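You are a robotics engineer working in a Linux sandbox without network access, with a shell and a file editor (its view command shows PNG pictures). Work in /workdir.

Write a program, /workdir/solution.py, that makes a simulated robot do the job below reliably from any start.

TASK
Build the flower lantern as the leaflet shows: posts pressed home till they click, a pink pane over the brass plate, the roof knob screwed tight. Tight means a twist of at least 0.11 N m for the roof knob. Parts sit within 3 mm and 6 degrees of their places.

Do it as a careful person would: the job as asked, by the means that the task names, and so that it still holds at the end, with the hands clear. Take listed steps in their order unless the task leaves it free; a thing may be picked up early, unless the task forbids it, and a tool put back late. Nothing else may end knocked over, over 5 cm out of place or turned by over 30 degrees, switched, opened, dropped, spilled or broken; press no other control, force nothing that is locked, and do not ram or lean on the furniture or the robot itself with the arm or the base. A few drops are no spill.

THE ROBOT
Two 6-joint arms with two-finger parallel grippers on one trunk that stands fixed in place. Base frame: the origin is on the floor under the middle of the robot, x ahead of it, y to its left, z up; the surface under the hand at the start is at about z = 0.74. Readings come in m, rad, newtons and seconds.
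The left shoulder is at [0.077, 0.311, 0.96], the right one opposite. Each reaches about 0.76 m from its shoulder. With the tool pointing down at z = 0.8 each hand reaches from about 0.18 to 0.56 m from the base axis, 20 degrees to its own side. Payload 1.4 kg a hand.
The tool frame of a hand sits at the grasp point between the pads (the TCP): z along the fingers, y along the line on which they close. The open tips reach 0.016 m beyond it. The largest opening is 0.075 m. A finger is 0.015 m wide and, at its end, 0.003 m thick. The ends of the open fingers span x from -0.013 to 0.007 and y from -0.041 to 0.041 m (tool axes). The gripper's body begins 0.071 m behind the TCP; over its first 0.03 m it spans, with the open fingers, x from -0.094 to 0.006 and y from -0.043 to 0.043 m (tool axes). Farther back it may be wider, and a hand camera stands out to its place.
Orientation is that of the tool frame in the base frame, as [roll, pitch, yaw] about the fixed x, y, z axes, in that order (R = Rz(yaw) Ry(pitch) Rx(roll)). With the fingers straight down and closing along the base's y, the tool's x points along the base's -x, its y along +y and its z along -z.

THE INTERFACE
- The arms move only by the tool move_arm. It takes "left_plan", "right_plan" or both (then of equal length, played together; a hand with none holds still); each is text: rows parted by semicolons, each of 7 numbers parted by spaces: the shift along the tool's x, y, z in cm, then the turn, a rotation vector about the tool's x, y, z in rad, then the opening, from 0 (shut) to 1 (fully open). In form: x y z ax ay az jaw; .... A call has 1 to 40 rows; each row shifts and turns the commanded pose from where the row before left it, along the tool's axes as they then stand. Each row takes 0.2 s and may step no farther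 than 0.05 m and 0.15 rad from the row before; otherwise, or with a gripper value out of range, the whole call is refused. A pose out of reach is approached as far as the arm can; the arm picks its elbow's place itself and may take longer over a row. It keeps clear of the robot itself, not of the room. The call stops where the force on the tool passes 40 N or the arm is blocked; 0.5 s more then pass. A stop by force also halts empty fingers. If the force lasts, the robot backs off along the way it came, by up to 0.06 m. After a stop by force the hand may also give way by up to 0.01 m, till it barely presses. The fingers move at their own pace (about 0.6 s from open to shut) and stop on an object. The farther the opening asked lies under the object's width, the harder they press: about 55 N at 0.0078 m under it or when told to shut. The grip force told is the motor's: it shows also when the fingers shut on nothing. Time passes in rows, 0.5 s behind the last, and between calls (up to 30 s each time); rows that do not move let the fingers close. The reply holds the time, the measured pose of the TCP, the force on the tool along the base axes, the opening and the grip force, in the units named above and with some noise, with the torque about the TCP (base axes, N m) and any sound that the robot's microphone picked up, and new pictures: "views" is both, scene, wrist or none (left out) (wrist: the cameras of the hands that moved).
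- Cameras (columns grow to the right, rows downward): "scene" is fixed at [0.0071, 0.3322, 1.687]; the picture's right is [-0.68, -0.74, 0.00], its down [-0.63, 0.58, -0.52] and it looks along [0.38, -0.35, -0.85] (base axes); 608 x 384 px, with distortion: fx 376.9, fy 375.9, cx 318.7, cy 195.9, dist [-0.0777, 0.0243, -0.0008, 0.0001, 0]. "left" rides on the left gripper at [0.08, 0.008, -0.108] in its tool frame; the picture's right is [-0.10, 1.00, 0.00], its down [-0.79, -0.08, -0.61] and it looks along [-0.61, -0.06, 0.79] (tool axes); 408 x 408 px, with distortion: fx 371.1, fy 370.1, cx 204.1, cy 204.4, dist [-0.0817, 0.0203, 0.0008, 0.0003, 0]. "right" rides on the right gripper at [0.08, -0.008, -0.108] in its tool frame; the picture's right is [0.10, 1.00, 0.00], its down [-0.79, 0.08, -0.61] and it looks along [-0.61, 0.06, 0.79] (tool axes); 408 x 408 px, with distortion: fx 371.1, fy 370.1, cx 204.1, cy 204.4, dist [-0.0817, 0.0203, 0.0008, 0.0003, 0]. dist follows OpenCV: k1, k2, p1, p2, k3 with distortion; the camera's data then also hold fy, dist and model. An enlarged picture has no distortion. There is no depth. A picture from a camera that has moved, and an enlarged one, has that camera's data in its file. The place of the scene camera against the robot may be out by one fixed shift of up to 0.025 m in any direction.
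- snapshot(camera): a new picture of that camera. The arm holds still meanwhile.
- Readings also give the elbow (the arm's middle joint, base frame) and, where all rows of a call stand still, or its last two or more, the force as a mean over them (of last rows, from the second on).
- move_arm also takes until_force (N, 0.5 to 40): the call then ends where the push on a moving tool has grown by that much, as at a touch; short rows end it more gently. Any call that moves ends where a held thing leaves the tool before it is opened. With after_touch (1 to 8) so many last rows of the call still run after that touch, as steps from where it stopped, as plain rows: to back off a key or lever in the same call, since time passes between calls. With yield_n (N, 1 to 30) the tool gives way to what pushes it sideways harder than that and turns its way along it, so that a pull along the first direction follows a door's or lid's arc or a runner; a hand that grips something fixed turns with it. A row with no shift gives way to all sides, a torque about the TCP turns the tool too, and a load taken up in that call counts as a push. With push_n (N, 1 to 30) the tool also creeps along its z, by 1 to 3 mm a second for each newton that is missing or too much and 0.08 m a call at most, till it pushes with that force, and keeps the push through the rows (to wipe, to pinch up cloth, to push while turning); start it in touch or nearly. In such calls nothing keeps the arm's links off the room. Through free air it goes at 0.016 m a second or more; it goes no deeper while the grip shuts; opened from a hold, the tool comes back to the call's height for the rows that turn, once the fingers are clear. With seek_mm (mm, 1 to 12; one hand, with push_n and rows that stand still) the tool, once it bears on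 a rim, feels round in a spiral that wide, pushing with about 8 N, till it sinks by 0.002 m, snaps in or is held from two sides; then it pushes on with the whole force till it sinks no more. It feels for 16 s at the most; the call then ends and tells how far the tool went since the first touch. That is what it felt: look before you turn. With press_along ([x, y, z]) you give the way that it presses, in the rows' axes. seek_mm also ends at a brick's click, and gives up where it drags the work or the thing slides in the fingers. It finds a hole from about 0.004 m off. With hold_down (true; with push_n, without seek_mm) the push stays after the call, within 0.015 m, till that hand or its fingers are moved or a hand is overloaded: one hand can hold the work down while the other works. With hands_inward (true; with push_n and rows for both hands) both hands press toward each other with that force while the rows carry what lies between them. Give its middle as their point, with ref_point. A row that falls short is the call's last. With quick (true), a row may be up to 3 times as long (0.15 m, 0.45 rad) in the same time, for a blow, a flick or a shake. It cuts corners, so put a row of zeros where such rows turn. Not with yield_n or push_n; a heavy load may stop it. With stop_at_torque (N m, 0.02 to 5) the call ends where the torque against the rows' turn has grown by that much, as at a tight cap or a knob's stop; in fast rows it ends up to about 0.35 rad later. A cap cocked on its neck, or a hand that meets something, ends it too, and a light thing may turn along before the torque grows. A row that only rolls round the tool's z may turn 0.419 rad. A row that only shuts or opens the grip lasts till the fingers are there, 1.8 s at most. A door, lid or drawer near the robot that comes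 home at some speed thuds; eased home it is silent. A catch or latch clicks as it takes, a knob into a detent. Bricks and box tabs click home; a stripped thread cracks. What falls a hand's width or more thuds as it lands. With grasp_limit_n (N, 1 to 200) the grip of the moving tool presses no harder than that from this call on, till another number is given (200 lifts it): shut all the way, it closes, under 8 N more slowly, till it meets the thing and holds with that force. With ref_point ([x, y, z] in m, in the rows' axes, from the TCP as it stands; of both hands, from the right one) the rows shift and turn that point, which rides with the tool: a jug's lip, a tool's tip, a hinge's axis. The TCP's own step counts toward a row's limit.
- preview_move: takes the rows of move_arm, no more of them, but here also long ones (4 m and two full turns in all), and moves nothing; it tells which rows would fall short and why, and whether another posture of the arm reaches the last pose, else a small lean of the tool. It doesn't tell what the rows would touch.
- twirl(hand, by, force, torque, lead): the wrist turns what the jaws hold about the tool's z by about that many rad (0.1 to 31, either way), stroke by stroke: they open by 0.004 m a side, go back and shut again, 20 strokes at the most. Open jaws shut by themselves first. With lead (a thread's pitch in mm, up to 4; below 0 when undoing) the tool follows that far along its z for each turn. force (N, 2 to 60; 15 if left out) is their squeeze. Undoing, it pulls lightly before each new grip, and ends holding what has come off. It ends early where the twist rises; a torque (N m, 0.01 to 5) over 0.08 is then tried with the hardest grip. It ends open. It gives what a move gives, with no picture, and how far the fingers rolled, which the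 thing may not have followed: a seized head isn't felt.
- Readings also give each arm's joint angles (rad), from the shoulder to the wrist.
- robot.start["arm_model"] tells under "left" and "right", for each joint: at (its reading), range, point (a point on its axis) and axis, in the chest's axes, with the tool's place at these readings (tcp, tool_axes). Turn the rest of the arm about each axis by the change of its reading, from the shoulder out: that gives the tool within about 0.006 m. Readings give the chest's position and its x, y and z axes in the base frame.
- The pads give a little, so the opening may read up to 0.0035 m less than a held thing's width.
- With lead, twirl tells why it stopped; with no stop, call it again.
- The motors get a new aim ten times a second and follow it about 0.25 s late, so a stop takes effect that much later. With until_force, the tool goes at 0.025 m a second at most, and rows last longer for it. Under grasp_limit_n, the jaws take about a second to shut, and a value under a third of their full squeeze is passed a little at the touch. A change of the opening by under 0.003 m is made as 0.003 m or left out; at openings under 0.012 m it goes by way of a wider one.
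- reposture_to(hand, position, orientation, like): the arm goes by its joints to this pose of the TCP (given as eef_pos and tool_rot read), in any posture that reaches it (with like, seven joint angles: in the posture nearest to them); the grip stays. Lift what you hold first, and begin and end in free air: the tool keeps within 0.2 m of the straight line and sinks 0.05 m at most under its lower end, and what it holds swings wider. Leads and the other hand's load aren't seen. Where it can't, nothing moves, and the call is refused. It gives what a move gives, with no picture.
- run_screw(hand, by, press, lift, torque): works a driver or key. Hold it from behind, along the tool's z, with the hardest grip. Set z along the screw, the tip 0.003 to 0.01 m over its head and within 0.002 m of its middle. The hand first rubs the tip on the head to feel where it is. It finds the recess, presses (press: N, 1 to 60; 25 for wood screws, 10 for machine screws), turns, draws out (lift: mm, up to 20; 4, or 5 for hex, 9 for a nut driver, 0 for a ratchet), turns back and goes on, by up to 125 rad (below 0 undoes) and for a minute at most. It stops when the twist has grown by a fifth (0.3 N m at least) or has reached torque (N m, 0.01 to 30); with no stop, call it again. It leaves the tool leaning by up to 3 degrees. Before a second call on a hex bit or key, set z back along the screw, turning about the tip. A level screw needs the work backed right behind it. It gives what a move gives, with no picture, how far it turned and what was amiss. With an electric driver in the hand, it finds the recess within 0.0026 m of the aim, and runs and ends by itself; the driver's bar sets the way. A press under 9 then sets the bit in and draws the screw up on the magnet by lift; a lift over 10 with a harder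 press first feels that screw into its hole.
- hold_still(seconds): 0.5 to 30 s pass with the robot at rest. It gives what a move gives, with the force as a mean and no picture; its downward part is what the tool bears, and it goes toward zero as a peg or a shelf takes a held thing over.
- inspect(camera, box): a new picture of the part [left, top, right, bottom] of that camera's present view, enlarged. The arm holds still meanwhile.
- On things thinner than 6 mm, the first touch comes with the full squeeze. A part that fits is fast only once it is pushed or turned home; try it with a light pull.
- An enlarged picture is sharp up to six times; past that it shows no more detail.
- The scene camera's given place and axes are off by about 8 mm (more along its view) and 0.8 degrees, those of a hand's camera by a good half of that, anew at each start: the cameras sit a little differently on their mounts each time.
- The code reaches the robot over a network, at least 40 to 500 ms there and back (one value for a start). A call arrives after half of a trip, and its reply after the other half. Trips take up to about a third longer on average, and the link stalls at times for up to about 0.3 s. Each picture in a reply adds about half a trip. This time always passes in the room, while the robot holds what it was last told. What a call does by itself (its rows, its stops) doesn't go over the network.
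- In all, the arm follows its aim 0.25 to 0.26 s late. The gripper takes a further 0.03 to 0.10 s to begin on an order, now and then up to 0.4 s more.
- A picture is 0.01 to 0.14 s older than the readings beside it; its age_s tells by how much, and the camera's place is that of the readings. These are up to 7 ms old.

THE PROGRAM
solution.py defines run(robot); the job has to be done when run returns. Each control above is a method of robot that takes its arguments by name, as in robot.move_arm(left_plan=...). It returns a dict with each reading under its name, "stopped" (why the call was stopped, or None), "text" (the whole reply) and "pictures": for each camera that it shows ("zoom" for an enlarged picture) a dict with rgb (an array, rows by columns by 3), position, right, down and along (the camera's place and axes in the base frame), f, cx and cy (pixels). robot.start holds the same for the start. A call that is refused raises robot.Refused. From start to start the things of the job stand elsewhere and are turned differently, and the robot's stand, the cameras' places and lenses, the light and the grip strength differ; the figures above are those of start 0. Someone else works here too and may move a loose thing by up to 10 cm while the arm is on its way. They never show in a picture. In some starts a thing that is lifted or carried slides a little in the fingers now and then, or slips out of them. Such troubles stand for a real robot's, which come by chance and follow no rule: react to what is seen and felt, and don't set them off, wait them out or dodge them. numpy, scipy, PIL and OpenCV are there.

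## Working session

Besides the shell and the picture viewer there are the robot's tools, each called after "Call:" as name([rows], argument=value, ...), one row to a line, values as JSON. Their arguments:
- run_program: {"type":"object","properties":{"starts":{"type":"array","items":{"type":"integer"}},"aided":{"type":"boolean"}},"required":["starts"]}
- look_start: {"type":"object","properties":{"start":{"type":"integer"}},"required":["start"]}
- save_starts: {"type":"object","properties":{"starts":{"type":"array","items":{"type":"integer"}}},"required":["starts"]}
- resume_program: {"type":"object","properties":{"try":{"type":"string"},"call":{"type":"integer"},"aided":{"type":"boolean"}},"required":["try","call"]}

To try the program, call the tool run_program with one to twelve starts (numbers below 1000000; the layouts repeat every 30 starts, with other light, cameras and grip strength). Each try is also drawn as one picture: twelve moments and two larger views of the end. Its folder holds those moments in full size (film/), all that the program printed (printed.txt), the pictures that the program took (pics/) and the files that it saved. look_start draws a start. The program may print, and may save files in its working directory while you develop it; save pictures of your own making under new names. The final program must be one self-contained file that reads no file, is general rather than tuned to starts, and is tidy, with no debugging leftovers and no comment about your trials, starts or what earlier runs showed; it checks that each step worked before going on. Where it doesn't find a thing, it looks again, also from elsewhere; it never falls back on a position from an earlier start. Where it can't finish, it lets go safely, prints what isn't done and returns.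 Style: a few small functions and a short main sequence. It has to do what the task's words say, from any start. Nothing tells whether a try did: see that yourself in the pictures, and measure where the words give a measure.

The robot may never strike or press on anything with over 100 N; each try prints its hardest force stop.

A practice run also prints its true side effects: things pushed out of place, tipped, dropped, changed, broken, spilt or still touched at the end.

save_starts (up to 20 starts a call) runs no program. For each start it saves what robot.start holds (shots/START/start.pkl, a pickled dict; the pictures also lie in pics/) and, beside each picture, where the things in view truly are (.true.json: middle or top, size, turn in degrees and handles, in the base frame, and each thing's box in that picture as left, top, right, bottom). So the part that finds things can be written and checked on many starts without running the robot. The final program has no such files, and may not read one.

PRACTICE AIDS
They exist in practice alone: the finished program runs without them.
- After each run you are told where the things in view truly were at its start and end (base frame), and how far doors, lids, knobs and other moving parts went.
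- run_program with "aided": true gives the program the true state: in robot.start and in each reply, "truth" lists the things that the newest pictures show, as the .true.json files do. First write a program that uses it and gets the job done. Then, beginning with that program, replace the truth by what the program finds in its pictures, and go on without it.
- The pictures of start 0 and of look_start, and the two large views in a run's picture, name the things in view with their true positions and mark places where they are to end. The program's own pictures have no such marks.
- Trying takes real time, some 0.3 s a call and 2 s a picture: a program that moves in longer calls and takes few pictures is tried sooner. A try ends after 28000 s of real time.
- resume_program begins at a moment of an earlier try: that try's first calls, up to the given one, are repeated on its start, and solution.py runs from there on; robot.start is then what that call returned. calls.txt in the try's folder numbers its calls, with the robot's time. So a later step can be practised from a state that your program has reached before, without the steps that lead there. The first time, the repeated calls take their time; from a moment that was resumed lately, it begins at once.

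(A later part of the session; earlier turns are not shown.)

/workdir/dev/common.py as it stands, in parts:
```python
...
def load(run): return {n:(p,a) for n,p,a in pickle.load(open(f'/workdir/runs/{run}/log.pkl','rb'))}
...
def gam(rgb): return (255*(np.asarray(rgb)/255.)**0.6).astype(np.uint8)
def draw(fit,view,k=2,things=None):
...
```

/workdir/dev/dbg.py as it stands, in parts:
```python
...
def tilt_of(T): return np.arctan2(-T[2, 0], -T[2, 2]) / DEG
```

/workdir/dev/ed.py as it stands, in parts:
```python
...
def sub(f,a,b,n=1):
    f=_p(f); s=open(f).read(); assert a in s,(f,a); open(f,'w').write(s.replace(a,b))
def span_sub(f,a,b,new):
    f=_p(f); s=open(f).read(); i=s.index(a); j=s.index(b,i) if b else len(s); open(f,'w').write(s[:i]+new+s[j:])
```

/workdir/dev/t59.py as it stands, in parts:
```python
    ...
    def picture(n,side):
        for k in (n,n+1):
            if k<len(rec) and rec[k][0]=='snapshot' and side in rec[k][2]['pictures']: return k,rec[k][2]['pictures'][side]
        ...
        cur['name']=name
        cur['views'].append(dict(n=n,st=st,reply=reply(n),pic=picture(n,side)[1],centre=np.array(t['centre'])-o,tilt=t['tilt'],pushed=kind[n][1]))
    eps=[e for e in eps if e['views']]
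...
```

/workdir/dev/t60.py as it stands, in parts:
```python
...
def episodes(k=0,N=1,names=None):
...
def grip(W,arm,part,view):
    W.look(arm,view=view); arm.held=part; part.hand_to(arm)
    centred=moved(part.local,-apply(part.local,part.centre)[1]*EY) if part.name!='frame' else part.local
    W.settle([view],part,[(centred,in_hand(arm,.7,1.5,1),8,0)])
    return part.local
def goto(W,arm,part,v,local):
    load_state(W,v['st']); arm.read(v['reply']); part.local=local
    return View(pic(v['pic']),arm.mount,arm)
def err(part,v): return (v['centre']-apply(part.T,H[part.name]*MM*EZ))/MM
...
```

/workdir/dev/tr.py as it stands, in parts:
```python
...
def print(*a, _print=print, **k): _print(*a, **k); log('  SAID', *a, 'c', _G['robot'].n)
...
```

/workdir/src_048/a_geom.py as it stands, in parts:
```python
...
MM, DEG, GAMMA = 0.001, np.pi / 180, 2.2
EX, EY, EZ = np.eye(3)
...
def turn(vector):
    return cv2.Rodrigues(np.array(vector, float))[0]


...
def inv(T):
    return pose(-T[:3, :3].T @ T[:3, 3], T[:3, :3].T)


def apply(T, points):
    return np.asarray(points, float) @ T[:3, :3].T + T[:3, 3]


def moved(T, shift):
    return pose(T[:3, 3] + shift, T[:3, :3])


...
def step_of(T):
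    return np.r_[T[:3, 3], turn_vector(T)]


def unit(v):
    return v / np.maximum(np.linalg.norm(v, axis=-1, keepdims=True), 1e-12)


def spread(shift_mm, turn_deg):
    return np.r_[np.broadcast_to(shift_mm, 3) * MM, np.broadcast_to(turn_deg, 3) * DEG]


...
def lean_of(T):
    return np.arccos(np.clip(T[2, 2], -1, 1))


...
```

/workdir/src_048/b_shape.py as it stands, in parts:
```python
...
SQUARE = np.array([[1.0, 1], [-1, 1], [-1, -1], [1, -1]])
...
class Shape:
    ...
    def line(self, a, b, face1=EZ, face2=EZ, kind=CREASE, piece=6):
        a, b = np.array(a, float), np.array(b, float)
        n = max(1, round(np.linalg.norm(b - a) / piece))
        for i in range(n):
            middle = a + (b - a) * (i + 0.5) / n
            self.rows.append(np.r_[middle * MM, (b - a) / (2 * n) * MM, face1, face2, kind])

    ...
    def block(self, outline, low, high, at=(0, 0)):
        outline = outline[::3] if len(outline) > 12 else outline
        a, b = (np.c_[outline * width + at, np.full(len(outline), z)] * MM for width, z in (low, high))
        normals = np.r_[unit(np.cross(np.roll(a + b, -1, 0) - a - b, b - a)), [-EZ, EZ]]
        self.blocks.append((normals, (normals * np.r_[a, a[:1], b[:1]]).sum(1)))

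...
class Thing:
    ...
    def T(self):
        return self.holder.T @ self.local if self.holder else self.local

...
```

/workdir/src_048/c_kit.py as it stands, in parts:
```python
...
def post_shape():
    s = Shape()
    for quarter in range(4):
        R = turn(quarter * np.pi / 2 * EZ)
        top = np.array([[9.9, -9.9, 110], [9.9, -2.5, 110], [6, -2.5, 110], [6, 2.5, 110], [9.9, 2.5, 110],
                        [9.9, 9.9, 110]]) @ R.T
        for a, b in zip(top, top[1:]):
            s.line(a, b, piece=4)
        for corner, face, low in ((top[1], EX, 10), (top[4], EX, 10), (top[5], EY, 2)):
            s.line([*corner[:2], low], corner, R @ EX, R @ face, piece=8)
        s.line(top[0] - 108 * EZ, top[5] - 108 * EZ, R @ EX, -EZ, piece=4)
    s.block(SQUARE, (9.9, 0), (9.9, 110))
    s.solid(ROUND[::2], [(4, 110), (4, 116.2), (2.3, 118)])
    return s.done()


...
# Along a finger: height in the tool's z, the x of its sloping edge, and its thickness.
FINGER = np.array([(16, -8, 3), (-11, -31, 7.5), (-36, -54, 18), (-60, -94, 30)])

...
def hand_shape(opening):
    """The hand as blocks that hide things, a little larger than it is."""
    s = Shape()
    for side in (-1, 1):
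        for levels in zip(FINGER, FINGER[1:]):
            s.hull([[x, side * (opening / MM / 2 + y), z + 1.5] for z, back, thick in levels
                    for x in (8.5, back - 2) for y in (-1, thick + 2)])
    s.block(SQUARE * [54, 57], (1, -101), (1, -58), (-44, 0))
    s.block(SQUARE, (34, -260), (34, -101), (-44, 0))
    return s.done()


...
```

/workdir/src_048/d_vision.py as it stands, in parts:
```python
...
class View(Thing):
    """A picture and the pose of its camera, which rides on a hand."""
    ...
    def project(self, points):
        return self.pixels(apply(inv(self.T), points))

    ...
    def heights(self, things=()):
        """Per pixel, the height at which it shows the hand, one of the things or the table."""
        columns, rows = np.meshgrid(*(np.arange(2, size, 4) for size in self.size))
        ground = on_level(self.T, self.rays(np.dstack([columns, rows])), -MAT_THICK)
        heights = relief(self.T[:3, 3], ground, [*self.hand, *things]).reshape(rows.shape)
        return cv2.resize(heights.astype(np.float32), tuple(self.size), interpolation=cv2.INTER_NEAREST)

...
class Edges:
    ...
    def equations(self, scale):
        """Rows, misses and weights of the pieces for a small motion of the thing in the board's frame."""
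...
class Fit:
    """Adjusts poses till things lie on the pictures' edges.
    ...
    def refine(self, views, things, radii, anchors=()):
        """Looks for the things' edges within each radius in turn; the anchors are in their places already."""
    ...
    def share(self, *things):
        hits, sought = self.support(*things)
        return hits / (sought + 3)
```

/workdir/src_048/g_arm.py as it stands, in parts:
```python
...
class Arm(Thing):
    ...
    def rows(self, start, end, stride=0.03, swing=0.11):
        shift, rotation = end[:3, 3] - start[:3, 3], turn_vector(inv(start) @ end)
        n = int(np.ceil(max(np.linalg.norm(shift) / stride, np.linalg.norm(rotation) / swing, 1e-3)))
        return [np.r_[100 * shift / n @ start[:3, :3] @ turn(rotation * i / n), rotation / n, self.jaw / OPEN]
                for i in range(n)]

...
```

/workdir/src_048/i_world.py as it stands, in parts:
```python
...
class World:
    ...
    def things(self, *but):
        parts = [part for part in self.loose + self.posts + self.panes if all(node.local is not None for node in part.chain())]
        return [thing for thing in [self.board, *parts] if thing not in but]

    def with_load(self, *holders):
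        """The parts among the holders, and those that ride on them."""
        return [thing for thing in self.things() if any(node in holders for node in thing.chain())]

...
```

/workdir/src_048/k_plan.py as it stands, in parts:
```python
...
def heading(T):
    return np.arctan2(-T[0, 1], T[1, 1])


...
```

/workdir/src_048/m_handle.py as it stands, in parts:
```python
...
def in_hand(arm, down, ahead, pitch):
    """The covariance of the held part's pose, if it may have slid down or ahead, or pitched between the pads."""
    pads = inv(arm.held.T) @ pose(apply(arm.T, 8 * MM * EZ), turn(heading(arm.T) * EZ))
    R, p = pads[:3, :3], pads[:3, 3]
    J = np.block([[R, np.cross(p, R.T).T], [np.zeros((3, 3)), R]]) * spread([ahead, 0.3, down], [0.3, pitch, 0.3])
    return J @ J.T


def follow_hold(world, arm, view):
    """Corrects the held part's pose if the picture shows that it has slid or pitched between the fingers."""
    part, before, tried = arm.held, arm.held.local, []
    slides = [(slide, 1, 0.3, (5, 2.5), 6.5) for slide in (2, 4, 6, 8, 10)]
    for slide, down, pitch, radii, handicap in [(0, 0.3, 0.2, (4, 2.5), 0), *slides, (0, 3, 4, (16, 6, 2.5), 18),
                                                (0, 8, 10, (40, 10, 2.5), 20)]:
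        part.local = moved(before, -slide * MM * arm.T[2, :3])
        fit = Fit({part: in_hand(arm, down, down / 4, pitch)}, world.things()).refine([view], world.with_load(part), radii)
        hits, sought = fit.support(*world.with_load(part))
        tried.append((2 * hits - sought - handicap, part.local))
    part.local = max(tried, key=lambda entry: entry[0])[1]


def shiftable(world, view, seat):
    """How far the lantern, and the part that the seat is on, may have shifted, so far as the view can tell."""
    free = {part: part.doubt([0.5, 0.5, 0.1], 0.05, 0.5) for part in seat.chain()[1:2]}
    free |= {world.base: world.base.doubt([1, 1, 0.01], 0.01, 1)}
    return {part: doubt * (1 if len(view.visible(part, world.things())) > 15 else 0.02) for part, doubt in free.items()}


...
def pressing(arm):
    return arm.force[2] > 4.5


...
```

```bash
cd /workdir/dev; cat > t62.py <<'E'
from t60 import *
want={('048_start75',175),('048_start81',165),('043_start65',212),('048_start86',289),('048_start86',387),('048_start78',117),('044_start90',159),('043_start72',392)}
ims=[]
for W,arm,part,e,view in episodes(0,1,('post',)):
    vs=[v for v in e['views'] if (e['run'],v['n']) in want]
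    if not vs: continue
    hold=grip(W,arm,part,view); v=vs[0]; view=goto(W,arm,part,v,hold)
    fit=Fit({part:in_hand(arm,.7,.2,.3)},W.things()).refine([view],[part],(5,2.5))
    im=draw(fit,view,3); c=(view.project(apply(part.T,[0,0,.11]))*3).astype(int); c=np.clip(c,150,1224-150)
    im=im[c[1]-150:c[1]+150,c[0]-150:c[0]+150].copy(); cv2.putText(im,f"{e['run'][2:]} {v['n']} t{tilt_of(inv(hold)):.0f} dz{err(part,v)[2]:.1f}",(2,14),0,.45,(0,255,255)); ims.append(im)
cv2.imwrite('/workdir/v/tops.png',np.vstack([np.hstack(ims[:4]),np.hstack(ims[4:8])]))
E
python3 t62.py
```

```text
(no output)
```

View /workdir/v/tops.png

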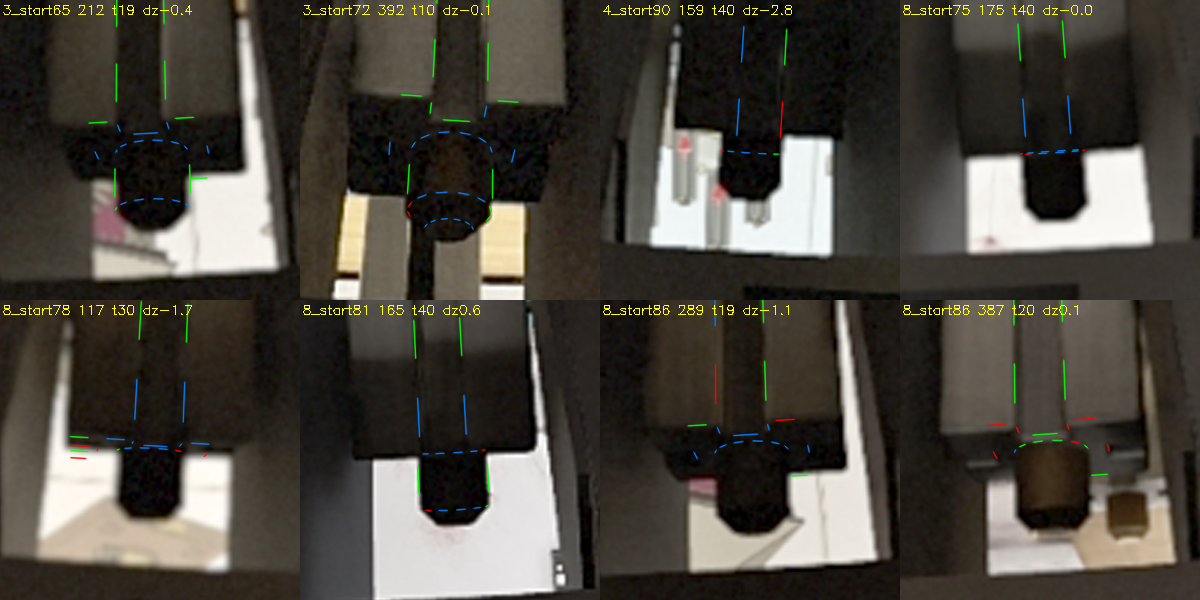

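```bash
cd /workdir/dev; cat > t63.py <<'E'
from t60 import *
want={('048_start75',175),('048_start78',117),('048_start84',403),('048_start86',387)}
ims=[]
for W,arm,part,e,view in episodes(0,1,('post','pane')):
    if not e['run'].startswith('048'): continue
    vs=[v for v in e['views'] if (e['run'],v['n']) in want]
    if not vs: continue
    hold=grip(W,arm,part,view); v=vs[0]; view=goto(W,arm,part,v,hold)
    im=cv2.resize(gam(view.rgb)[...,::-1],None,fx=2,fy=2,interpolation=cv2.INTER_CUBIC).copy()
    for z,c in((-58,(0,0,255)),(-65,(0,255,255)),(-71,(0,255,0))):
        px=view.project(apply(arm.T,np.array([[8,y,z] for y in np.linspace(-45,45,19)])*MM))*2
        for p in px: cv2.circle(im,tuple(p.astype(int)),1,c,-1)
    h=cv2.resize(view.heights(),None,fx=2,fy=2,interpolation=cv2.INTER_NEAREST)>0.0
    im[cv2.Canny(h.astype(np.uint8)*255,50,100)>0]=(255,0,255)
    ims.append(im[300:,100:716])
cv2.imwrite('/workdir/v/body.png',np.vstack([np.hstack(ims[:2]),np.hstack(ims[2:4])]))
E
python3 t63.py
```

```text
(no output)
```

View /workdir/v/body.png

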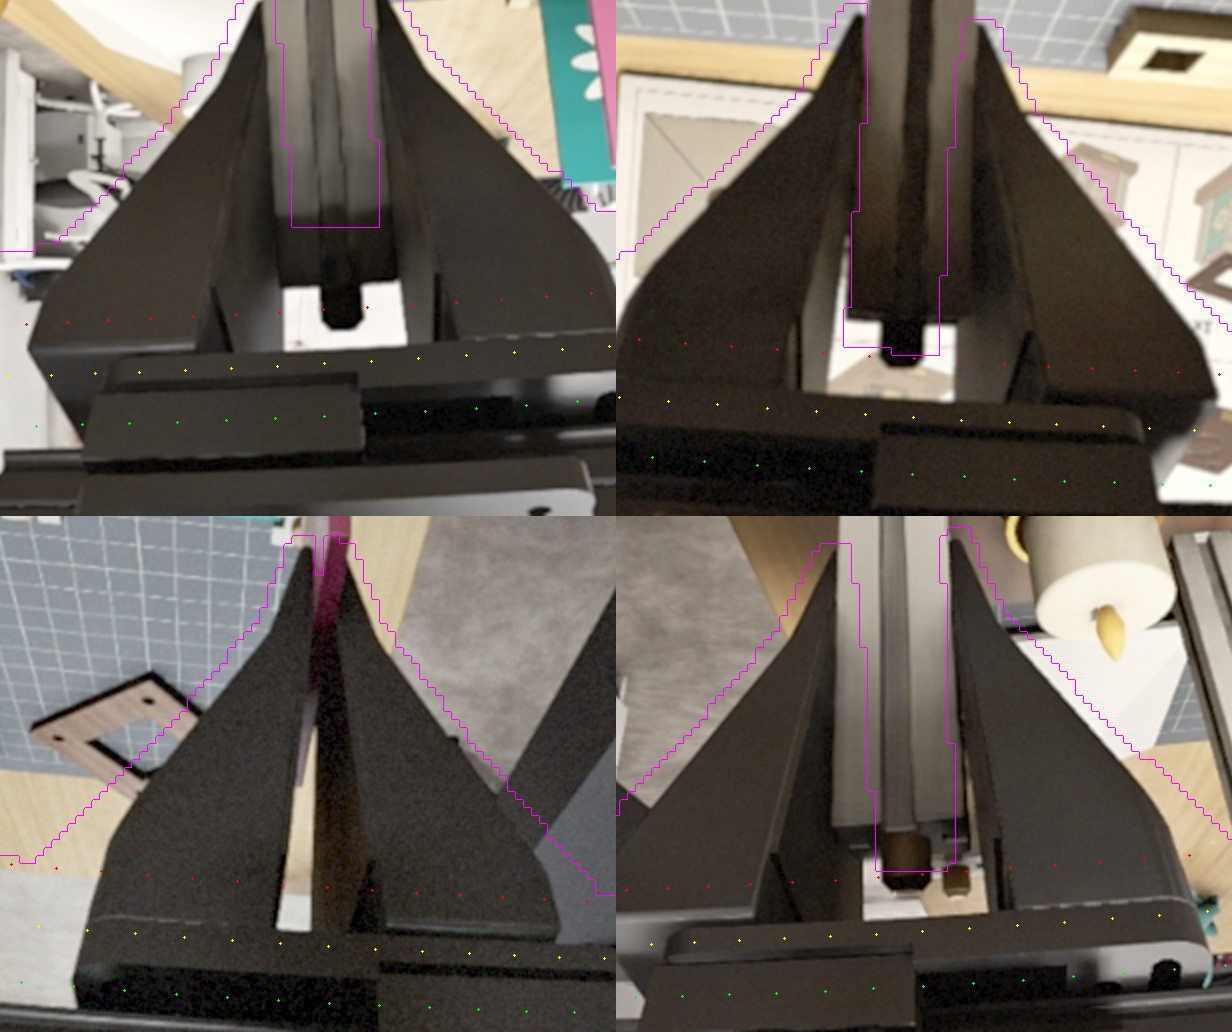

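```bash
cd /workdir/dev; cat ed.py | head -20; python3 - <<'E'
from ed import *
sub('c_kit.py','(-36, -54, 18), (-60, -94, 30)])','(-36, -54, 18), (-60, -94, 30), (-66, -94, 30)])')
sub('c_kit.py','for x in (8.5, back - 2) for y in (-1, thick + 2)])','for x in (8.5, back - 2) for y in (-z / 28, thick + 2)])')
sub('c_kit.py','s.block(SQUARE * [54, 57], (1, -101), (1, -58), (-44, 0))','s.block(SQUARE * [54, 57], (1, -101), (1, -63.5), (-44, 0))')
E
python3 t62.py; time (OMP_NUM_THREADS=1 python3 t60.py 0 2 & OMP_NUM_THREADS=1 python3 t60.py 1 2; wait); python3 t61.py 2>/dev/null
```

```text
import os
def _p(f): return next(p for p in ('/workdir/'+f,'/workdir/src/'+f,'/workdir/dev/'+f) if os.path.exists(p))
def sub(f,a,b,n=1):
    f=_p(f); s=open(f).read(); assert a in s,(f,a); open(f,'w').write(s.replace(a,b))
def span_sub(f,a,b,new):
    f=_p(f); s=open(f).read(); i=s.index(a); j=s.index(b,i) if b else len(s); open(f,'w').write(s[:i]+new+s[j:])
none  post 2/406 17/18 | pane 0/358 25/26 | knob 4/133 0/0 | candle 0/93 6/6 | cup 6/96 0/0 | frame 1/75 12/15 | roof 0/95 0/0 | 
old   post 2/406 0/18 | pane 6/358 7/26 | knob 7/133 0/0 | candle 0/93 0/6 | cup 6/96 0/0 | frame 1/75 0/15 | roof 0/95 0/0 | 
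old+- post 5/406 1/18 | pane 10/358 8/26 | knob 1/133 0/0 | candle 0/93 0/6 | cup 7/96 0/0 | frame 1/75 0/15 | roof 0/95 0/0 | 
0.3 0.5 1 post 4/406 0/18 | pane 3/358 2/26 | knob 1/133 0/0 | candle 0/93 0/6 | cup 8/96 0/0 | frame 0/75 0/15 | roof 0/95 0/0 | 
0.3 0.5 2 post 2/406 0/18 | pane 1/358 5/26 | knob 1/133 0/0 | candle 0/93 0/6 | cup 8/96 0/0 | frame 0/75 0/15 | roof 0/95 0/0 | 
0.3 0.5 4 post 2/406 0/18 | pane 0/358 13/26 | knob 1/133 0/0 | candle 0/93 0/6 | cup 8/96 0/0 | frame 0/75 0/15 | roof 0/95 0/0 | 
0.3 1.5 1 post 3/406 0/18 | pane 0/358 6/26 | knob 1/133 0/0 | candle 0/93 0/6 | cup 5/96 0/0 | frame 0/75 0/15 | roof 0/95 0/0 | 
0.3 1.5 2 post 2/406 0/18 | pane 0/358 10/26 | knob 1/133 0/0 | candle 0/93 0/6 | cup 5/96 0/0 | frame 0/75 0/15 | roof 0/95 0/0 | 
0.3 1.5 4 post 2/406 0/18 | pane 0/358 23/26 | knob 1/133 0/0 | candle 0/93 0/6 | cup 8/96 0/0 | frame 0/75 0/15 | roof 0/95 0/0 | 
0.5 0.5 1 post 8/406 1/18 | pane 3/358 4/26 | knob 2/133 0/0 | candle 0/93 0/6 | cup 8/96 0/0 | frame 0/75 0/15 | roof 0/95 0/0 | 
0.5 0.5 2 post 7/406 1/18 | pane 1/358 4/26 | knob 2/133 0/0 | candle 0/93 0/6 | cup 8/96 0/0 | frame 0/75 0/15 | roof 0/95 0/0 | 
0.5 0.5 4 post 2/406 1/18 | pane 1/358 11/26 | knob 1/133 0/0 | candle 0/93 0/6 | cup 8/96 0/0 | frame 0/75 0/15 | roof 0/95 0/0 | 
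0.5 1.5 1 post 7/406 1/18 | pane 0/358 7/26 | knob 2/133 0/0 | candle 0/93 0/6 | cup 5/96 0/0 | frame 0/75 0/15 | roof 0/95 0/0 | 
0.5 1.5 2 post 7/406 1/18 | pane 0/358 9/26 | knob 2/133 0/0 | candle 0/93 0/6 | cup 5/96 0/0 | frame 0/75 0/15 | roof 0/95 0/0 | 
0.5 1.5 4 post 2/406 1/18 | pane 0/358 20/26 | knob 1/133 0/0 | candle 0/93 0/6 | cup 8/96 0/0 | frame 0/75 0/15 | roof 0/95 0/0 | 
real	3m16.161s
user	6m19.964s
sys	0m1.002s
```

View /workdir/v/tops.png

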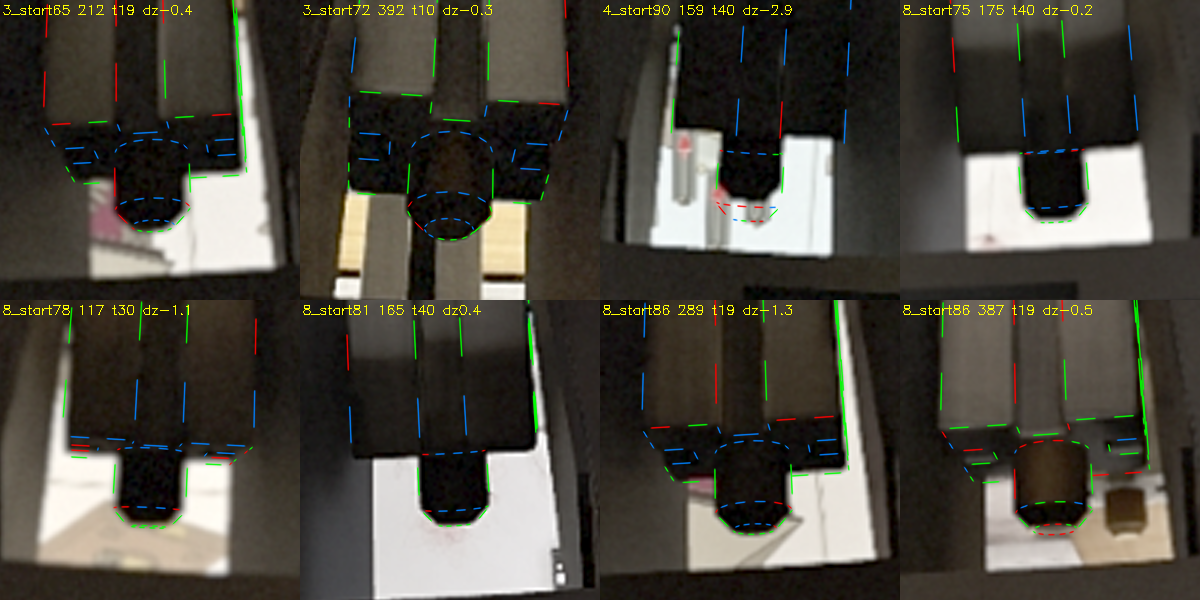

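```bash
cd /workdir/dev; python3 - <<'E'
from ed import *
sub('c_kit.py','''            s.line(a, b, piece=4)
        for corner, face''','''            s.line(a, b, EZ, unit(np.cross(b - a, EZ)), piece=4)
        for corner, face''')
sub('d_vision.py','''        return hits / (sought + 3)
''','''        return hits / (sought + 3)

    def evidence(self):
        """How well those pieces lie on edges that would move in the picture if the things rose or sank."""
        found = [(edges.weight, *edges.equations(1.6)) for edges in self.edges]
        return sum(np.minimum(1, 2 * MM * np.abs(rows[:, 2])) @ (votes - 0.3 * weight) for weight, rows, _, votes in found)
''')
span_sub('m_handle.py','def follow_hold','def shiftable','''def follow_hold(world, arm, view, handicap=1.5):
    """Corrects the held part's pose if the picture shows that it has slid or pitched between the fingers."""
    part, before, tried = arm.held, arm.held.local, []
    slides = [(slide, 0.7, 0.3, (5, 2.5), handicap * min(1, abs(slide) / 3)) for slide in np.arange(-3, 19, 1.5)]
    for slide, down, pitch, radii, cost in [*slides, (0, 3, 4, (16, 6, 2.5), 3), (0, 8, 10, (40, 10, 2.5), 3.5)]:
        part.local = moved(before, -slide * MM * arm.T[2, :3])
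        fit = Fit({part: in_hand(arm, down, down / 4, pitch)}, world.things()).refine([view], world.with_load(part), radii)
        tried.append((fit.evidence() - cost, part.local))
    part.local = max(tried, key=lambda entry: entry[0])[1]


''')
E
cat > t64.py <<'E'
"""t64.py K N: sequential hold tracking against truth"""
from t60 import *
out=[]
for W,arm,part,e,view in episodes(int(sys.argv[1]),int(sys.argv[2]),sys.argv[3:] or None):
    hold=grip(W,arm,part,view); row=[]
    for i,v in enumerate(e['views'][:9]):
        view=goto(W,arm,part,v,hold); e0=err(part,v)
        if np.linalg.norm(e0)>25: break
        follow_hold(W,arm,view,.6 if i==0 else 1.5); d=step_of(inv(hold)@part.local)/spread(1,1); hold=part.local
        row.append((v['n'],v['pushed'],e0[2],err(part,v)[2],v['tilt'],lean_of(part.T)/DEG,d[2],d[4]))
    out.append((e['run'],e['name'],arm.side[0],row))
pickle.dump(out,open(f'/workdir/dev/seq{sys.argv[1]}.pkl','wb'))
E
cat > t65.py <<'E'
import pickle,numpy as np,collections
D=pickle.load(open('seq0.pkl','rb'))+pickle.load(open('seq1.pkl','rb')); c=collections.Counter()
for run,name,side,row in D:
    c[name]+=1
    if any(abs(r[3])>2.7 or abs(r[4]-r[5])>2.6 for r in row):
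        c[name+' bad']+=1
        print(run,name,side,' '.join(f"{'P'*r[1]}{r[0]}:{r[3]:.0f}/{r[4]}-{r[5]:.0f}"+(f"({r[6]:.0f},{r[7]:.0f})" if abs(r[6])>1 or abs(r[7])>1 else '') for r in row))
print(c)
E
time (OMP_NUM_THREADS=1 python3 t64.py 0 2 & OMP_NUM_THREADS=1 python3 t64.py 1 2; wait); python3 t65.py
```

```text
043_start63 post l 147:-0/0-0(-4,0) 152:-0/0-0 159:0/0-0 163:0/0-0 168:-0/0-1 P171:-0/0-1 P180:-1/0-1 P186:-0/3-2 P189:3/4-3
043_start73 knob r 109:1/3-0
043_start73 knob r 570:0/3-0 573:-0/3-0 576:-0/3-0 P579:1/0-0
043_start82 cup r 49:1/3-0 52:0/3-0 55:1/3-0 P58:2/2-0
043_start82 post l 180:0/0-4(1,5) 186:-1/1-4 192:-1/1-4 P195:1/2-3 P201:-1/1-4 P205:-1/1-4 P211:-1/1-4 P214:1/2-3 P222:-2/1-4
044_start82 cup r 50:1/3-0 54:1/3-0 57:1/3-0 P60:1/3-0
044_start82 knob r 682:-1/4-0 686:-1/5-0 691:-1/5-0 698:-1/4-0 P701:-1/0-0 P704:-1/0-0 P708:-0/0-0 P712:-0/0-0 P715:-0/0-0
044_start91 cup r 46:-1/1-3(-0,2) 56:-1/3-1 60:0/4-0 64:1/4-0 P67:1/3-1(1,0)
048_start79 knob r 149:1/3-0
048_start84 pane r 363:-1/0-0(1,-0) 371:-3/0-0(1,-0) P375:-1/0-0(-1,0) P379:-0/0-0 P383:-1/0-0 P387:-0/1-0(-1,0)
048_start89 post l 180:-5/15-1(-13,0) 185:-6/15-1 195:-4/15-3(-2,3) 200:-3/15-4 208:-5/14-4 P211:11/15-4(-15,-0)
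042_start87 pane r 418:2/1-1(-2,-0) 422:2/1-1 P426:2/1-1 P430:3/0-0 P434:3/1-0 P438:2/0-0
043_start62 knob r 584:-2/2-1(4,-0) 587:-2/2-0 594:-2/5-2 P597:-1/0-0(-1,-1) P603:-2/1-3 P608:-1/1-3 P613:-0/2-3 P616:0/0-4
043_start65 cup r 49:0/1-0 53:2/1-0 60:2/1-0 67:0/1-0 P70:3/1-0
043_start77 cup r 45:3/3-1 49:3/3-0 P52:4/3-1
044_start64 knob l 595:-2/65-0(2,-0)
044_start64 knob l 636:2/90-0(-1,-0)
044_start78 post r 206:-1/1-5(1,5) 210:0/1-5 P213:0/1-5
044_start85 knob r 111:-0/4-0
044_start85 post r 146:-1/0-3(1,2) 150:-1/0-2 154:-1/0-2 P157:-0/1-5(-1,4) P169:-1/1-5 P173:-1/1-5 P176:-0/0-6
044_start90 cup l 49:-1/0-1(1,1) 55:-3/0-1 60:-2/0-1 P63:0/0-0
044_start90 post r 152:-1/0-6(-0,5) 159:-3/0-5 P162:0/0-5(-1,-0)
044_start90 pane r 456:1/3-1(-3,-0) 458:1/5-1 461:0/5-1 464:0/5-1 467:0/6-1 P471:-1/6-1 P480:-1/1-4 P489:-1/1-4 P499:-0/1-4
044_start90 knob r 790:1/3-0 850:0/2-0 855:0/2-0 P858:1/1-0 P861:0/1-1 P864:1/1-1 P867:0/1-0 P870:0/0-0 P874:1/1-0
048_start78 post r 117:-2/1-6(1,5) 121:0/0-6 P124:0/0-5
048_start86 post l 280:-1/1-1(-0,2) 289:-3/1-7(2,6) 293:-2/1-7 298:0/1-7(-2,0) P301:-0/1-7(2,-0)
Counter({'post': 143, 'pane': 129, 'knob': 75, 'base': 35, 'roof': 35, 'candle': 33, 'cup': 32, 'frame': 30, 'knob bad': 9, 'post bad': 8, 'cup bad': 6, 'pane bad': 3})
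real	6m6.766s
user	11m47.365s
sys	0m1.361s
```

```bash
cd /workdir/dev; python3 - <<'E'
from ed import *
span_sub('d_vision.py','    def evidence(self)',None,'''    def evidence(self):
        """How well those pieces lie on edges that would move in the picture if the things rose or sank."""
        total = 0
        for edges in self.edges:
            rows, _, votes = edges.equations(1.6)
            crowd = (np.linalg.norm(edges.origin - edges.origin[:, None], axis=2) < 5) @ edges.weight
            total += np.minimum(1, 2 * MM * np.abs(rows[:, 2])) / np.maximum(crowd, 1) @ (votes - 0.3 * edges.weight)
        return total
''')
E
tail -22 ../src/d_vision.py; time (OMP_NUM_THREADS=1 python3 t64.py 0 2 post pane knob & OMP_NUM_THREADS=1 python3 t64.py 1 2 post pane knob; wait); python3 t65.py
```

```text
    def doubt(self, node):
        i = 6 * self.nodes.index(node)
        return self.covariance[i:i + 6, i:i + 6]

    def support(self, *things):
        """How many of the things' pieces lie on an edge, and how many were looked for."""
        hits = [np.abs(edges.miss) < 1 for edges in self.edges if edges.thing in things]
        return sum(int(hit.sum()) for hit in hits), sum(len(hit) for hit in hits)

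    def share(self, *things):
        hits, sought = self.support(*things)
        return hits / (sought + 3)

    def evidence(self):
        """How well those pieces lie on edges that would move in the picture if the things rose or sank."""
        total = 0
        for edges in self.edges:
            rows, _, votes = edges.equations(1.6)
            crowd = (np.linalg.norm(edges.origin - edges.origin[:, None], axis=2) < 5) @ edges.weight
            total += np.minimum(1, 2 * MM * np.abs(rows[:, 2])) / np.maximum(crowd, 1) @ (votes - 0.3 * edges.weight)
        return total
043_start63 post l 147:-0/0-0(-4,0) 152:-0/0-0 159:0/0-0 163:0/0-0 168:-0/0-1 P171:-0/0-1 P180:-1/0-1 P186:-0/3-2 P189:3/4-3
043_start73 knob r 109:1/3-0
043_start73 knob r 570:0/3-0 573:-0/3-0 576:-0/3-0 P579:1/0-0
044_start82 knob r 682:-1/4-0 686:-1/5-0 691:-1/5-0 698:-1/4-0 P701:-1/0-0 P704:-1/0-0 P708:-0/0-0 P712:-0/0-0 P715:-0/0-0
048_start79 knob r 149:1/3-0
048_start89 post l 180:-5/15-1(-13,0) 185:-6/15-1 195:10/15-0(-16,-0) 200:11/15-0 208:9/14-0 P211:10/15-0
042_start87 pane r 418:2/1-1(-2,-0) 422:2/1-1 P426:2/1-1 P430:3/0-0 P434:3/1-0 P438:2/0-0
043_start62 knob r 584:-2/2-1(4,-0) 587:-2/2-0 594:-2/5-2 P597:-1/0-0(-1,-1) P603:-2/1-3 P608:-1/1-3 P613:-0/2-3 P616:0/0-4
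044_start64 knob l 595:-2/65-0(2,-0)
044_start64 knob l 636:2/90-0(-1,-0)
044_start78 post r 206:0/1-1 210:-0/1-5(1,4) P213:0/1-5
044_start85 knob r 111:-0/4-0
044_start85 post r 146:2/0-0 150:-1/0-3(2,3) 154:-1/0-3 P157:0/1-6(-1,4) P169:-1/1-6 P173:-1/1-9(-0,3) P176:1/0-9
044_start90 post r 152:-1/0-6(-0,5) 159:-3/0-5 P162:1/0-5(-2,-0)
044_start90 pane r 456:1/3-1(-3,-0) 458:1/5-1 461:0/5-1 464:0/5-1 467:0/6-1 P471:-1/6-1 P480:-1/1-4 P489:-1/1-4 P499:-0/1-4
044_start90 knob r 790:1/3-0 850:0/2-0 855:0/2-0 P858:1/1-0 P861:0/1-1 P864:1/1-1 P867:0/1-0 P870:0/0-0 P874:1/1-0
048_start78 post r 117:-2/1-6(1,5) 121:0/0-6 P124:0/0-5
048_start86 post l 280:-1/1-1(-0,2) 289:-3/1-7(2,6) 293:-2/1-7 298:-1/1-9(-0,2) P301:-0/1-9
Counter({'post': 143, 'pane': 129, 'knob': 75, 'knob bad': 9, 'post bad': 7, 'pane bad': 2})
real	4m32.039s
user	8m27.107s
sys	0m1.815s
```

```bash
cd /workdir/dev; cat > t66.py <<'E'
from t60 import *
want={('048_start78',117),('044_start90',152),('048_start86',289),('044_start78',210)}
ims=[]
for W,arm,part,e,view in episodes(0,1,('post',)):
    vs=[v for v in e['views'] if (e['run'],v['n']) in want]
    if not vs: continue
    hold=grip(W,arm,part,view); v=vs[0]; row=[]
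    for down,pitch,radii in ((.7,.3,(5,2.5)),(3,4,(16,6,2.5)),(8,10,(40,10,2.5))):
        view=goto(W,arm,part,v,hold)
        fit=Fit({part:in_hand(arm,down,down/4,pitch)},W.things()).refine([view],[part],radii)
        im=draw(fit,view,2)[:740,330:530].copy(); cv2.putText(im,f"{v['n']} ev{fit.evidence():.1f} l{lean_of(part.T)/DEG:.1f} dz{err(part,v)[2]:.1f}",(2,14),0,.4,(0,255,255)); row.append(im)
    ims.append(np.hstack([row[0],max(row[1:],key=lambda r:0)] if 0 else row))
cv2.imwrite('/workdir/v/tops.png',np.vstack([np.hstack(ims[:2]),np.hstack(ims[2:4])]))
E
python3 t66.py
```

```text
(no output)
```

View /workdir/v/tops.png

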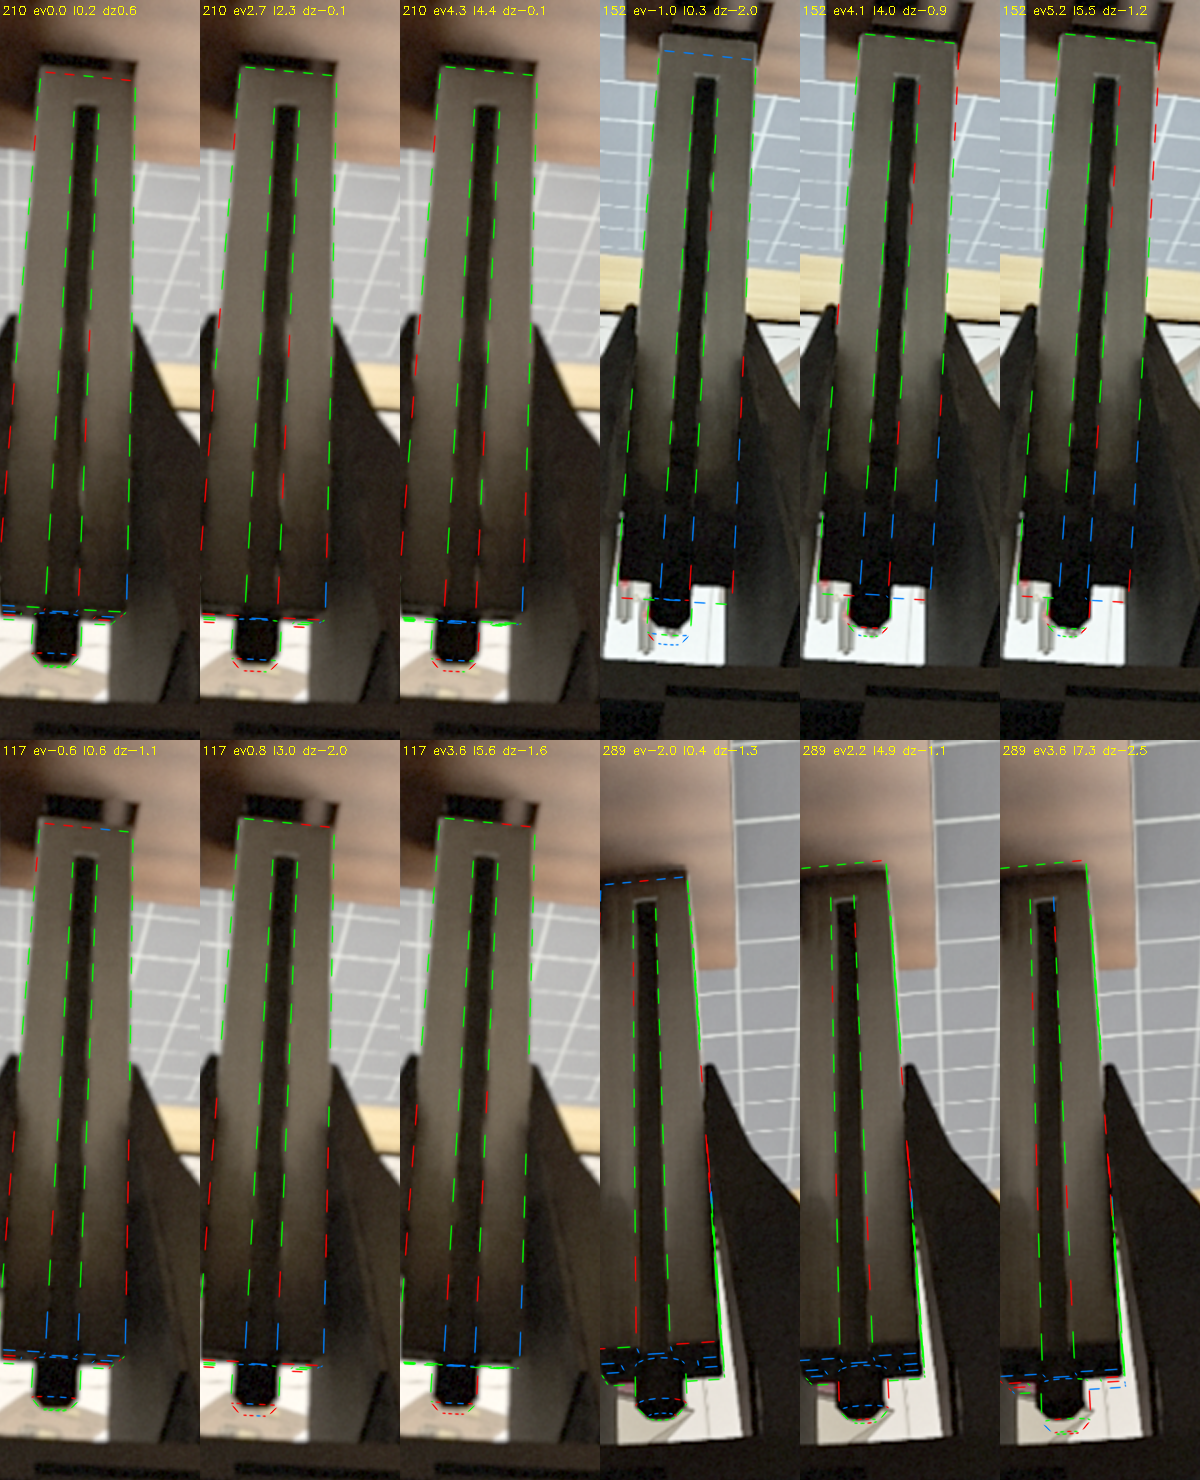

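```bash
cd /workdir/dev; python3 - <<'E'
from ed import *
span_sub('m_handle.py','def follow_hold','def shiftable','''def follow_hold(world, arm, view, carried=False):
    """Corrects the held part's pose if the picture shows that it has slid or pitched between the fingers."""
    part, before, tried = arm.held, arm.held.local, []
    play, cost = (in_hand(arm, 1, 1.2, 0.6), 0.6) if carried else (in_hand(arm, 0.5, 0.3, 0.2), 1.5)
    guesses = [(slide, play, (6, 2.5), cost * min(1, abs(slide) / 3)) for slide in np.arange(-3, 19, 1.5)]
    guesses += [(0, in_hand(arm, size, size / 2, size), (4 * size, 6, 2.5), 3 if pressing(arm) else 5) for size in (4, 10)]
    for slide, doubt, radii, handicap in guesses:
        part.local = moved(before, -slide * MM * arm.T[2, :3])
        fit = Fit({part: doubt}, world.things()).refine([view], world.with_load(part), radii)
        tried.append((fit.evidence() - handicap, part.local))
    part.local = max(tried, key=lambda entry: entry[0])[1]


''')
sub('t64.py','follow_hold(W,arm,view,.6 if i==0 else 1.5)','follow_hold(W,arm,view,i==0)')
sub('t64.py',"d[2],d[4]))","d[2],d[4],err(part,v)@turn(heading(arm.T)*EZ)[:,0],e0@turn(heading(arm.T)*EZ)[:,0]))")
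sub('t64.py',"e['views'][:9]","e['views'][:7]")
E
cat >> t65.py <<'E'
for n in ('post','pane','knob','candle','cup','frame','roof'):
    R=[row for run,name,side,row in D if name==n and len(row)>2 and row[0][4]<6]
    if R: print(n,*[f"\n  view {k}: dz {np.mean([r[k][3] for r in R]):.2f}+-{np.std([r[k][3] for r in R]):.2f} ahead {np.mean([r[k][8] for r in R]):.2f}+-{np.std([r[k][8] for r in R]):.2f} (before {np.mean([r[k][9] for r in R]):.2f}+-{np.std([r[k][9] for r in R]):.2f}) lean {np.mean([r[k][5]-r[k][4] for r in R]):.2f}" for k in (0,2)])
E
time (OMP_NUM_THREADS=1 python3 t64.py 0 2 post pane knob & OMP_NUM_THREADS=1 python3 t64.py 1 2 post pane knob; wait); python3 t65.py
```

```text
043_start73 knob r 109:-0/3-0(1,0)
043_start73 knob r 570:0/3-0 573:-0/3-0 576:-1/3-0 P579:0/0-0
044_start82 knob r 682:-1/4-0 686:-1/5-0 691:-1/5-0 698:-1/4-0 P701:-0/0-0 P704:-1/0-0 P708:0/0-0
048_start79 knob r 149:1/3-0
048_start89 post l 180:-5/15-1(-13,0) 185:-6/15-1 195:10/15-0(-16,0) 200:11/15-0 208:9/14-0 P211:10/15-0
043_start62 knob r 584:-1/2-1(3,-0) 587:-1/2-0 594:-1/5-3 P597:-1/0-3 P603:-2/1-6 P608:-1/1-6 P613:-1/2-7
043_start65 pane r 356:-2/1-0(-2,0) 361:-2/1-0 369:-3/1-0 376:-2/1-0 P380:-2/1-0 P383:-3/1-0 P387:-2/1-0
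044_start64 knob l 595:-2/65-0(2,-0)
044_start64 knob l 636:2/90-0(-1,0)
044_start68 knob r 821:1/1-0(2,-0) 827:0/2-3 831:1/3-3 P834:1/0-3
044_start85 knob r 111:-0/4-0
044_start85 post r 146:1/0-1 150:0/0-0 154:0/0-0 P157:-0/1-5(1,5) P169:-1/1-5 P173:-4/1-5(3,-0) P176:-6/0-5(2,0)
044_start90 pane r 335:-3/1-0(-8,0) 338:-2/1-0(-1,0) 346:-3/1-0 354:-1/1-0 P358:-2/1-0 P362:-1/1-0 P365:-2/1-0
044_start90 pane r 456:-2/3-1 458:-2/5-1 461:-2/5-1 464:-2/5-1 467:-2/6-1 P471:-4/6-1 P480:-3/1-5
044_start90 knob r 790:1/3-0 850:-0/2-0 855:-0/2-0 P858:1/1-0 P861:-0/1-1 P864:1/1-1 P867:0/1-0
048_start75 pane r 461:-3/1-0(3,0) 470:-2/0-1 479:-3/0-0 P483:-3/0-1 P486:-3/0-0 P491:-3/0-0 P495:-1/0-0(-2,-0)
048_start83 pane r 378:-0/1-1 381:1/1-0 385:0/1-0 P389:0/0-0 P392:1/1-0 P396:0/0-0 P400:5/0-0(-4,-0)
048_start86 post l 280:-1/1-0 289:-2/1-8(2,7) 293:-1/1-8 298:1/1-8(-2,0) P301:-0/1-8(2,-0)
Counter({'post': 143, 'pane': 129, 'knob': 75, 'knob bad': 10, 'pane bad': 5, 'post bad': 3})
post 
  view 0: dz -0.09+-0.64 ahead 0.04+-0.88 (before -0.27+-0.86) lean -0.13 
  view 2: dz -0.08+-0.68 ahead 0.41+-0.83 (before 0.42+-0.82) lean 0.09
pane 
  view 0: dz -0.05+-0.89 ahead -0.03+-0.68 (before -0.09+-0.69) lean -0.04 
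  view 2: dz -0.18+-0.87 ahead 0.23+-0.71 (before 0.21+-0.72) lean 0.04
knob 
  view 0: dz 0.21+-0.52 ahead 0.79+-0.61 (before 0.80+-0.88) lean -0.80 
  view 2: dz 0.25+-0.56 ahead 0.10+-0.64 (before 0.09+-0.65) lean -0.50
real	4m18.331s
user	8m6.039s
sys	0m1.266s
```

```bash
cd /workdir/dev; python3 - <<'E'
from ed import *
sub('t59.py',"pic=picture(n,side)[1],centre","pic=picture(n,side)[1],zooms=[r[2]['pictures']['zoom'] for r in __import__('itertools').takewhile(lambda r:r[0]=='inspect',rec[picture(n,side)[0]+1:])],centre")
sub('m_handle.py','def follow_hold(world, arm, view, carried=False):\n    """Corrects the held part\'s pose if the picture shows that','def follow_hold(world, arm, views, carried):\n    """Corrects the held part\'s pose if the pictures show that')
sub('m_handle.py','refine([view], world.with_load(part), radii)\n        tried.append((fit.evidence()','refine(views, world.with_load(part), radii)\n        tried.append((fit.evidence()')
sub('m_handle.py','3 if pressing(arm) else 5)','4.5 if pressing(arm) else 8)')
sub('t64.py',"follow_hold(W,arm,view,i==0)","follow_hold(W,arm,[view]+[View(pic(z),arm.mount,arm) for z in v['zooms']],i==0)")
sub('t64.py',"e['views'][:7]","e['views'][1:7]")
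E
python3 t59.py 042 043 044 048 >/dev/null;  time (OMP_NUM_THREADS=1 python3 t64.py 0 2 post pane & OMP_NUM_THREADS=1 python3 t64.py 1 2 post pane; wait); python3 t65.py
```

```text
044_start82 post l 317:3/1-0(-2,0) P320:1/1-0(2,0) P327:1/1-0(-2,0) P338:2/0-0 P343:2/1-0 P349:2/0-1
044_start88 pane r 385:-3/0-0(3,0) 389:-3/0-0 P393:-0/0-0(-2,-0) P396:-1/0-0 P399:-1/0-0 P403:-1/0-0
044_start88 pane r 424:-3/0-0(3,0) 428:-3/0-0 P432:-3/0-0 P436:-2/0-0 P440:-3/0-0(-1,0) P444:-2/0-0
048_start79 post r 192:3/1-1(-3,-0) P195:-0/1-1(3,-0)
048_start79 pane r 446:1/0-0(-1,-0) 451:1/0-0 P455:2/0-0 P458:1/0-0 P461:2/0-0 P465:3/0-0(-2,-0)
048_start79 pane r 482:-2/0-0(2,0) 489:-2/0-0 P493:-2/0-0 P497:-2/0-1 P501:-2/0-0 P505:-3/0-0
048_start89 post l 185:-6/15-1(-13,0) 195:-3/15-4(-3,4) 200:-1/15-4(-1,0) 208:-4/14-4(1,0) P211:12/15-4(-15,-0)
043_start62 pane r 479:-3/0-0(3,1) P483:-3/0-0 P486:-3/0-0 P489:-4/0-0 P493:-3/0-0
043_start65 post l 205:3/1-1(-3,-0) 209:3/1-1 P212:-0/1-1(3,0)
043_start65 pane r 361:-4/1-0 369:-5/1-0 376:-5/1-0 P380:-5/1-0 P383:-5/1-0 P387:-4/1-0
043_start65 pane r 454:-4/0-1(4,-0) P458:-3/0-0 P462:-3/1-1 P466:-3/0-1 P469:-3/1-1
044_start68 pane r 600:-2/1-0(3,-0) 607:-2/0-0 615:-3/0-0 622:-3/0-0 P626:-1/0-0(-1,0) P630:-2/0-0
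044_start78 post l 335:3/0-0(-3,-0) 339:3/0-0 P342:0/0-1(3,0)
044_start78 pane r 490:-2/2-0(-3,0) 498:-3/2-0 506:-2/1-0 509:-3/2-0 P512:-2/1-0 P516:-3/2-0
044_start85 post r 150:0/0-0 154:0/0-0 P157:-0/1-5(1,5) P169:-1/1-5 P173:-4/1-5(3,0) P176:-6/0-5(2,0)
044_start90 post r 159:4/0-0(-7,0) P162:1/0-1(5,-1)
044_start90 pane r 392:-3/2-0(-5,0) 395:-4/2-1 406:-4/2-0 414:-5/2-0 P418:-4/2-0 P423:-5/1-0
044_start90 pane r 458:1/5-1(-3,0) 461:0/5-1 464:0/5-1 467:0/6-1 P471:-1/6-1 P480:-1/1-4
044_start96 pane r 307:-3/0-0(3,-0) P311:-3/0-0 P315:-2/0-0(-1,0) P319:-1/0-0 P322:-1/0-0
044_start96 pane r 342:-4/0-0(3,0) 347:-3/0-0 P351:-3/0-0 P355:-3/0-0 P359:-3/0-0 P362:-1/0-0(-2,-0)
048_start75 pane r 346:1/0-0(-1,0) P350:1/0-0 P354:2/0-0 P358:1/0-0 P362:4/0-0(-2,-0)
048_start75 pane r 470:-3/0-1(3,0) 479:-3/0-0 P483:-3/0-1 P486:-2/0-0(-2,-0) P491:-2/0-0 P495:-1/0-0
048_start78 post r 121:3/0-0(-2,-0) P124:1/0-0(2,0)
048_start80 pane r 459:-3/0-0(3,-0) 464:-3/0-0 P468:-2/0-0 P471:-2/1-0 P475:-3/0-0 P479:-3/1-0
048_start83 pane r 381:1/1-0 385:0/1-0 P389:-0/0-0 P392:1/1-0 P396:0/0-0 P400:5/0-0(-4,-0)
048_start86 post l 289:-1/1-0 293:0/1-0 298:3/1-0(-3,0) P301:-0/1-4(4,5)
Counter({'post': 143, 'pane': 129, 'pane bad': 17, 'post bad': 9})
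post 
  view 0: dz -0.04+-0.90 ahead 0.08+-0.67 (before -0.03+-0.75) lean 0.05 
  view 2: dz 0.29+-0.71 ahead 0.33+-0.72 (before 0.35+-0.72) lean 0.15
pane 
  view 0: dz -0.82+-1.14 ahead 0.53+-0.90 (before 0.06+-0.79) lean 0.06 
  view 2: dz -0.71+-1.20 ahead 0.72+-0.76 (before 0.71+-0.76) lean 0.09
real	4m33.866s
user	8m30.999s
sys	0m1.506s
```

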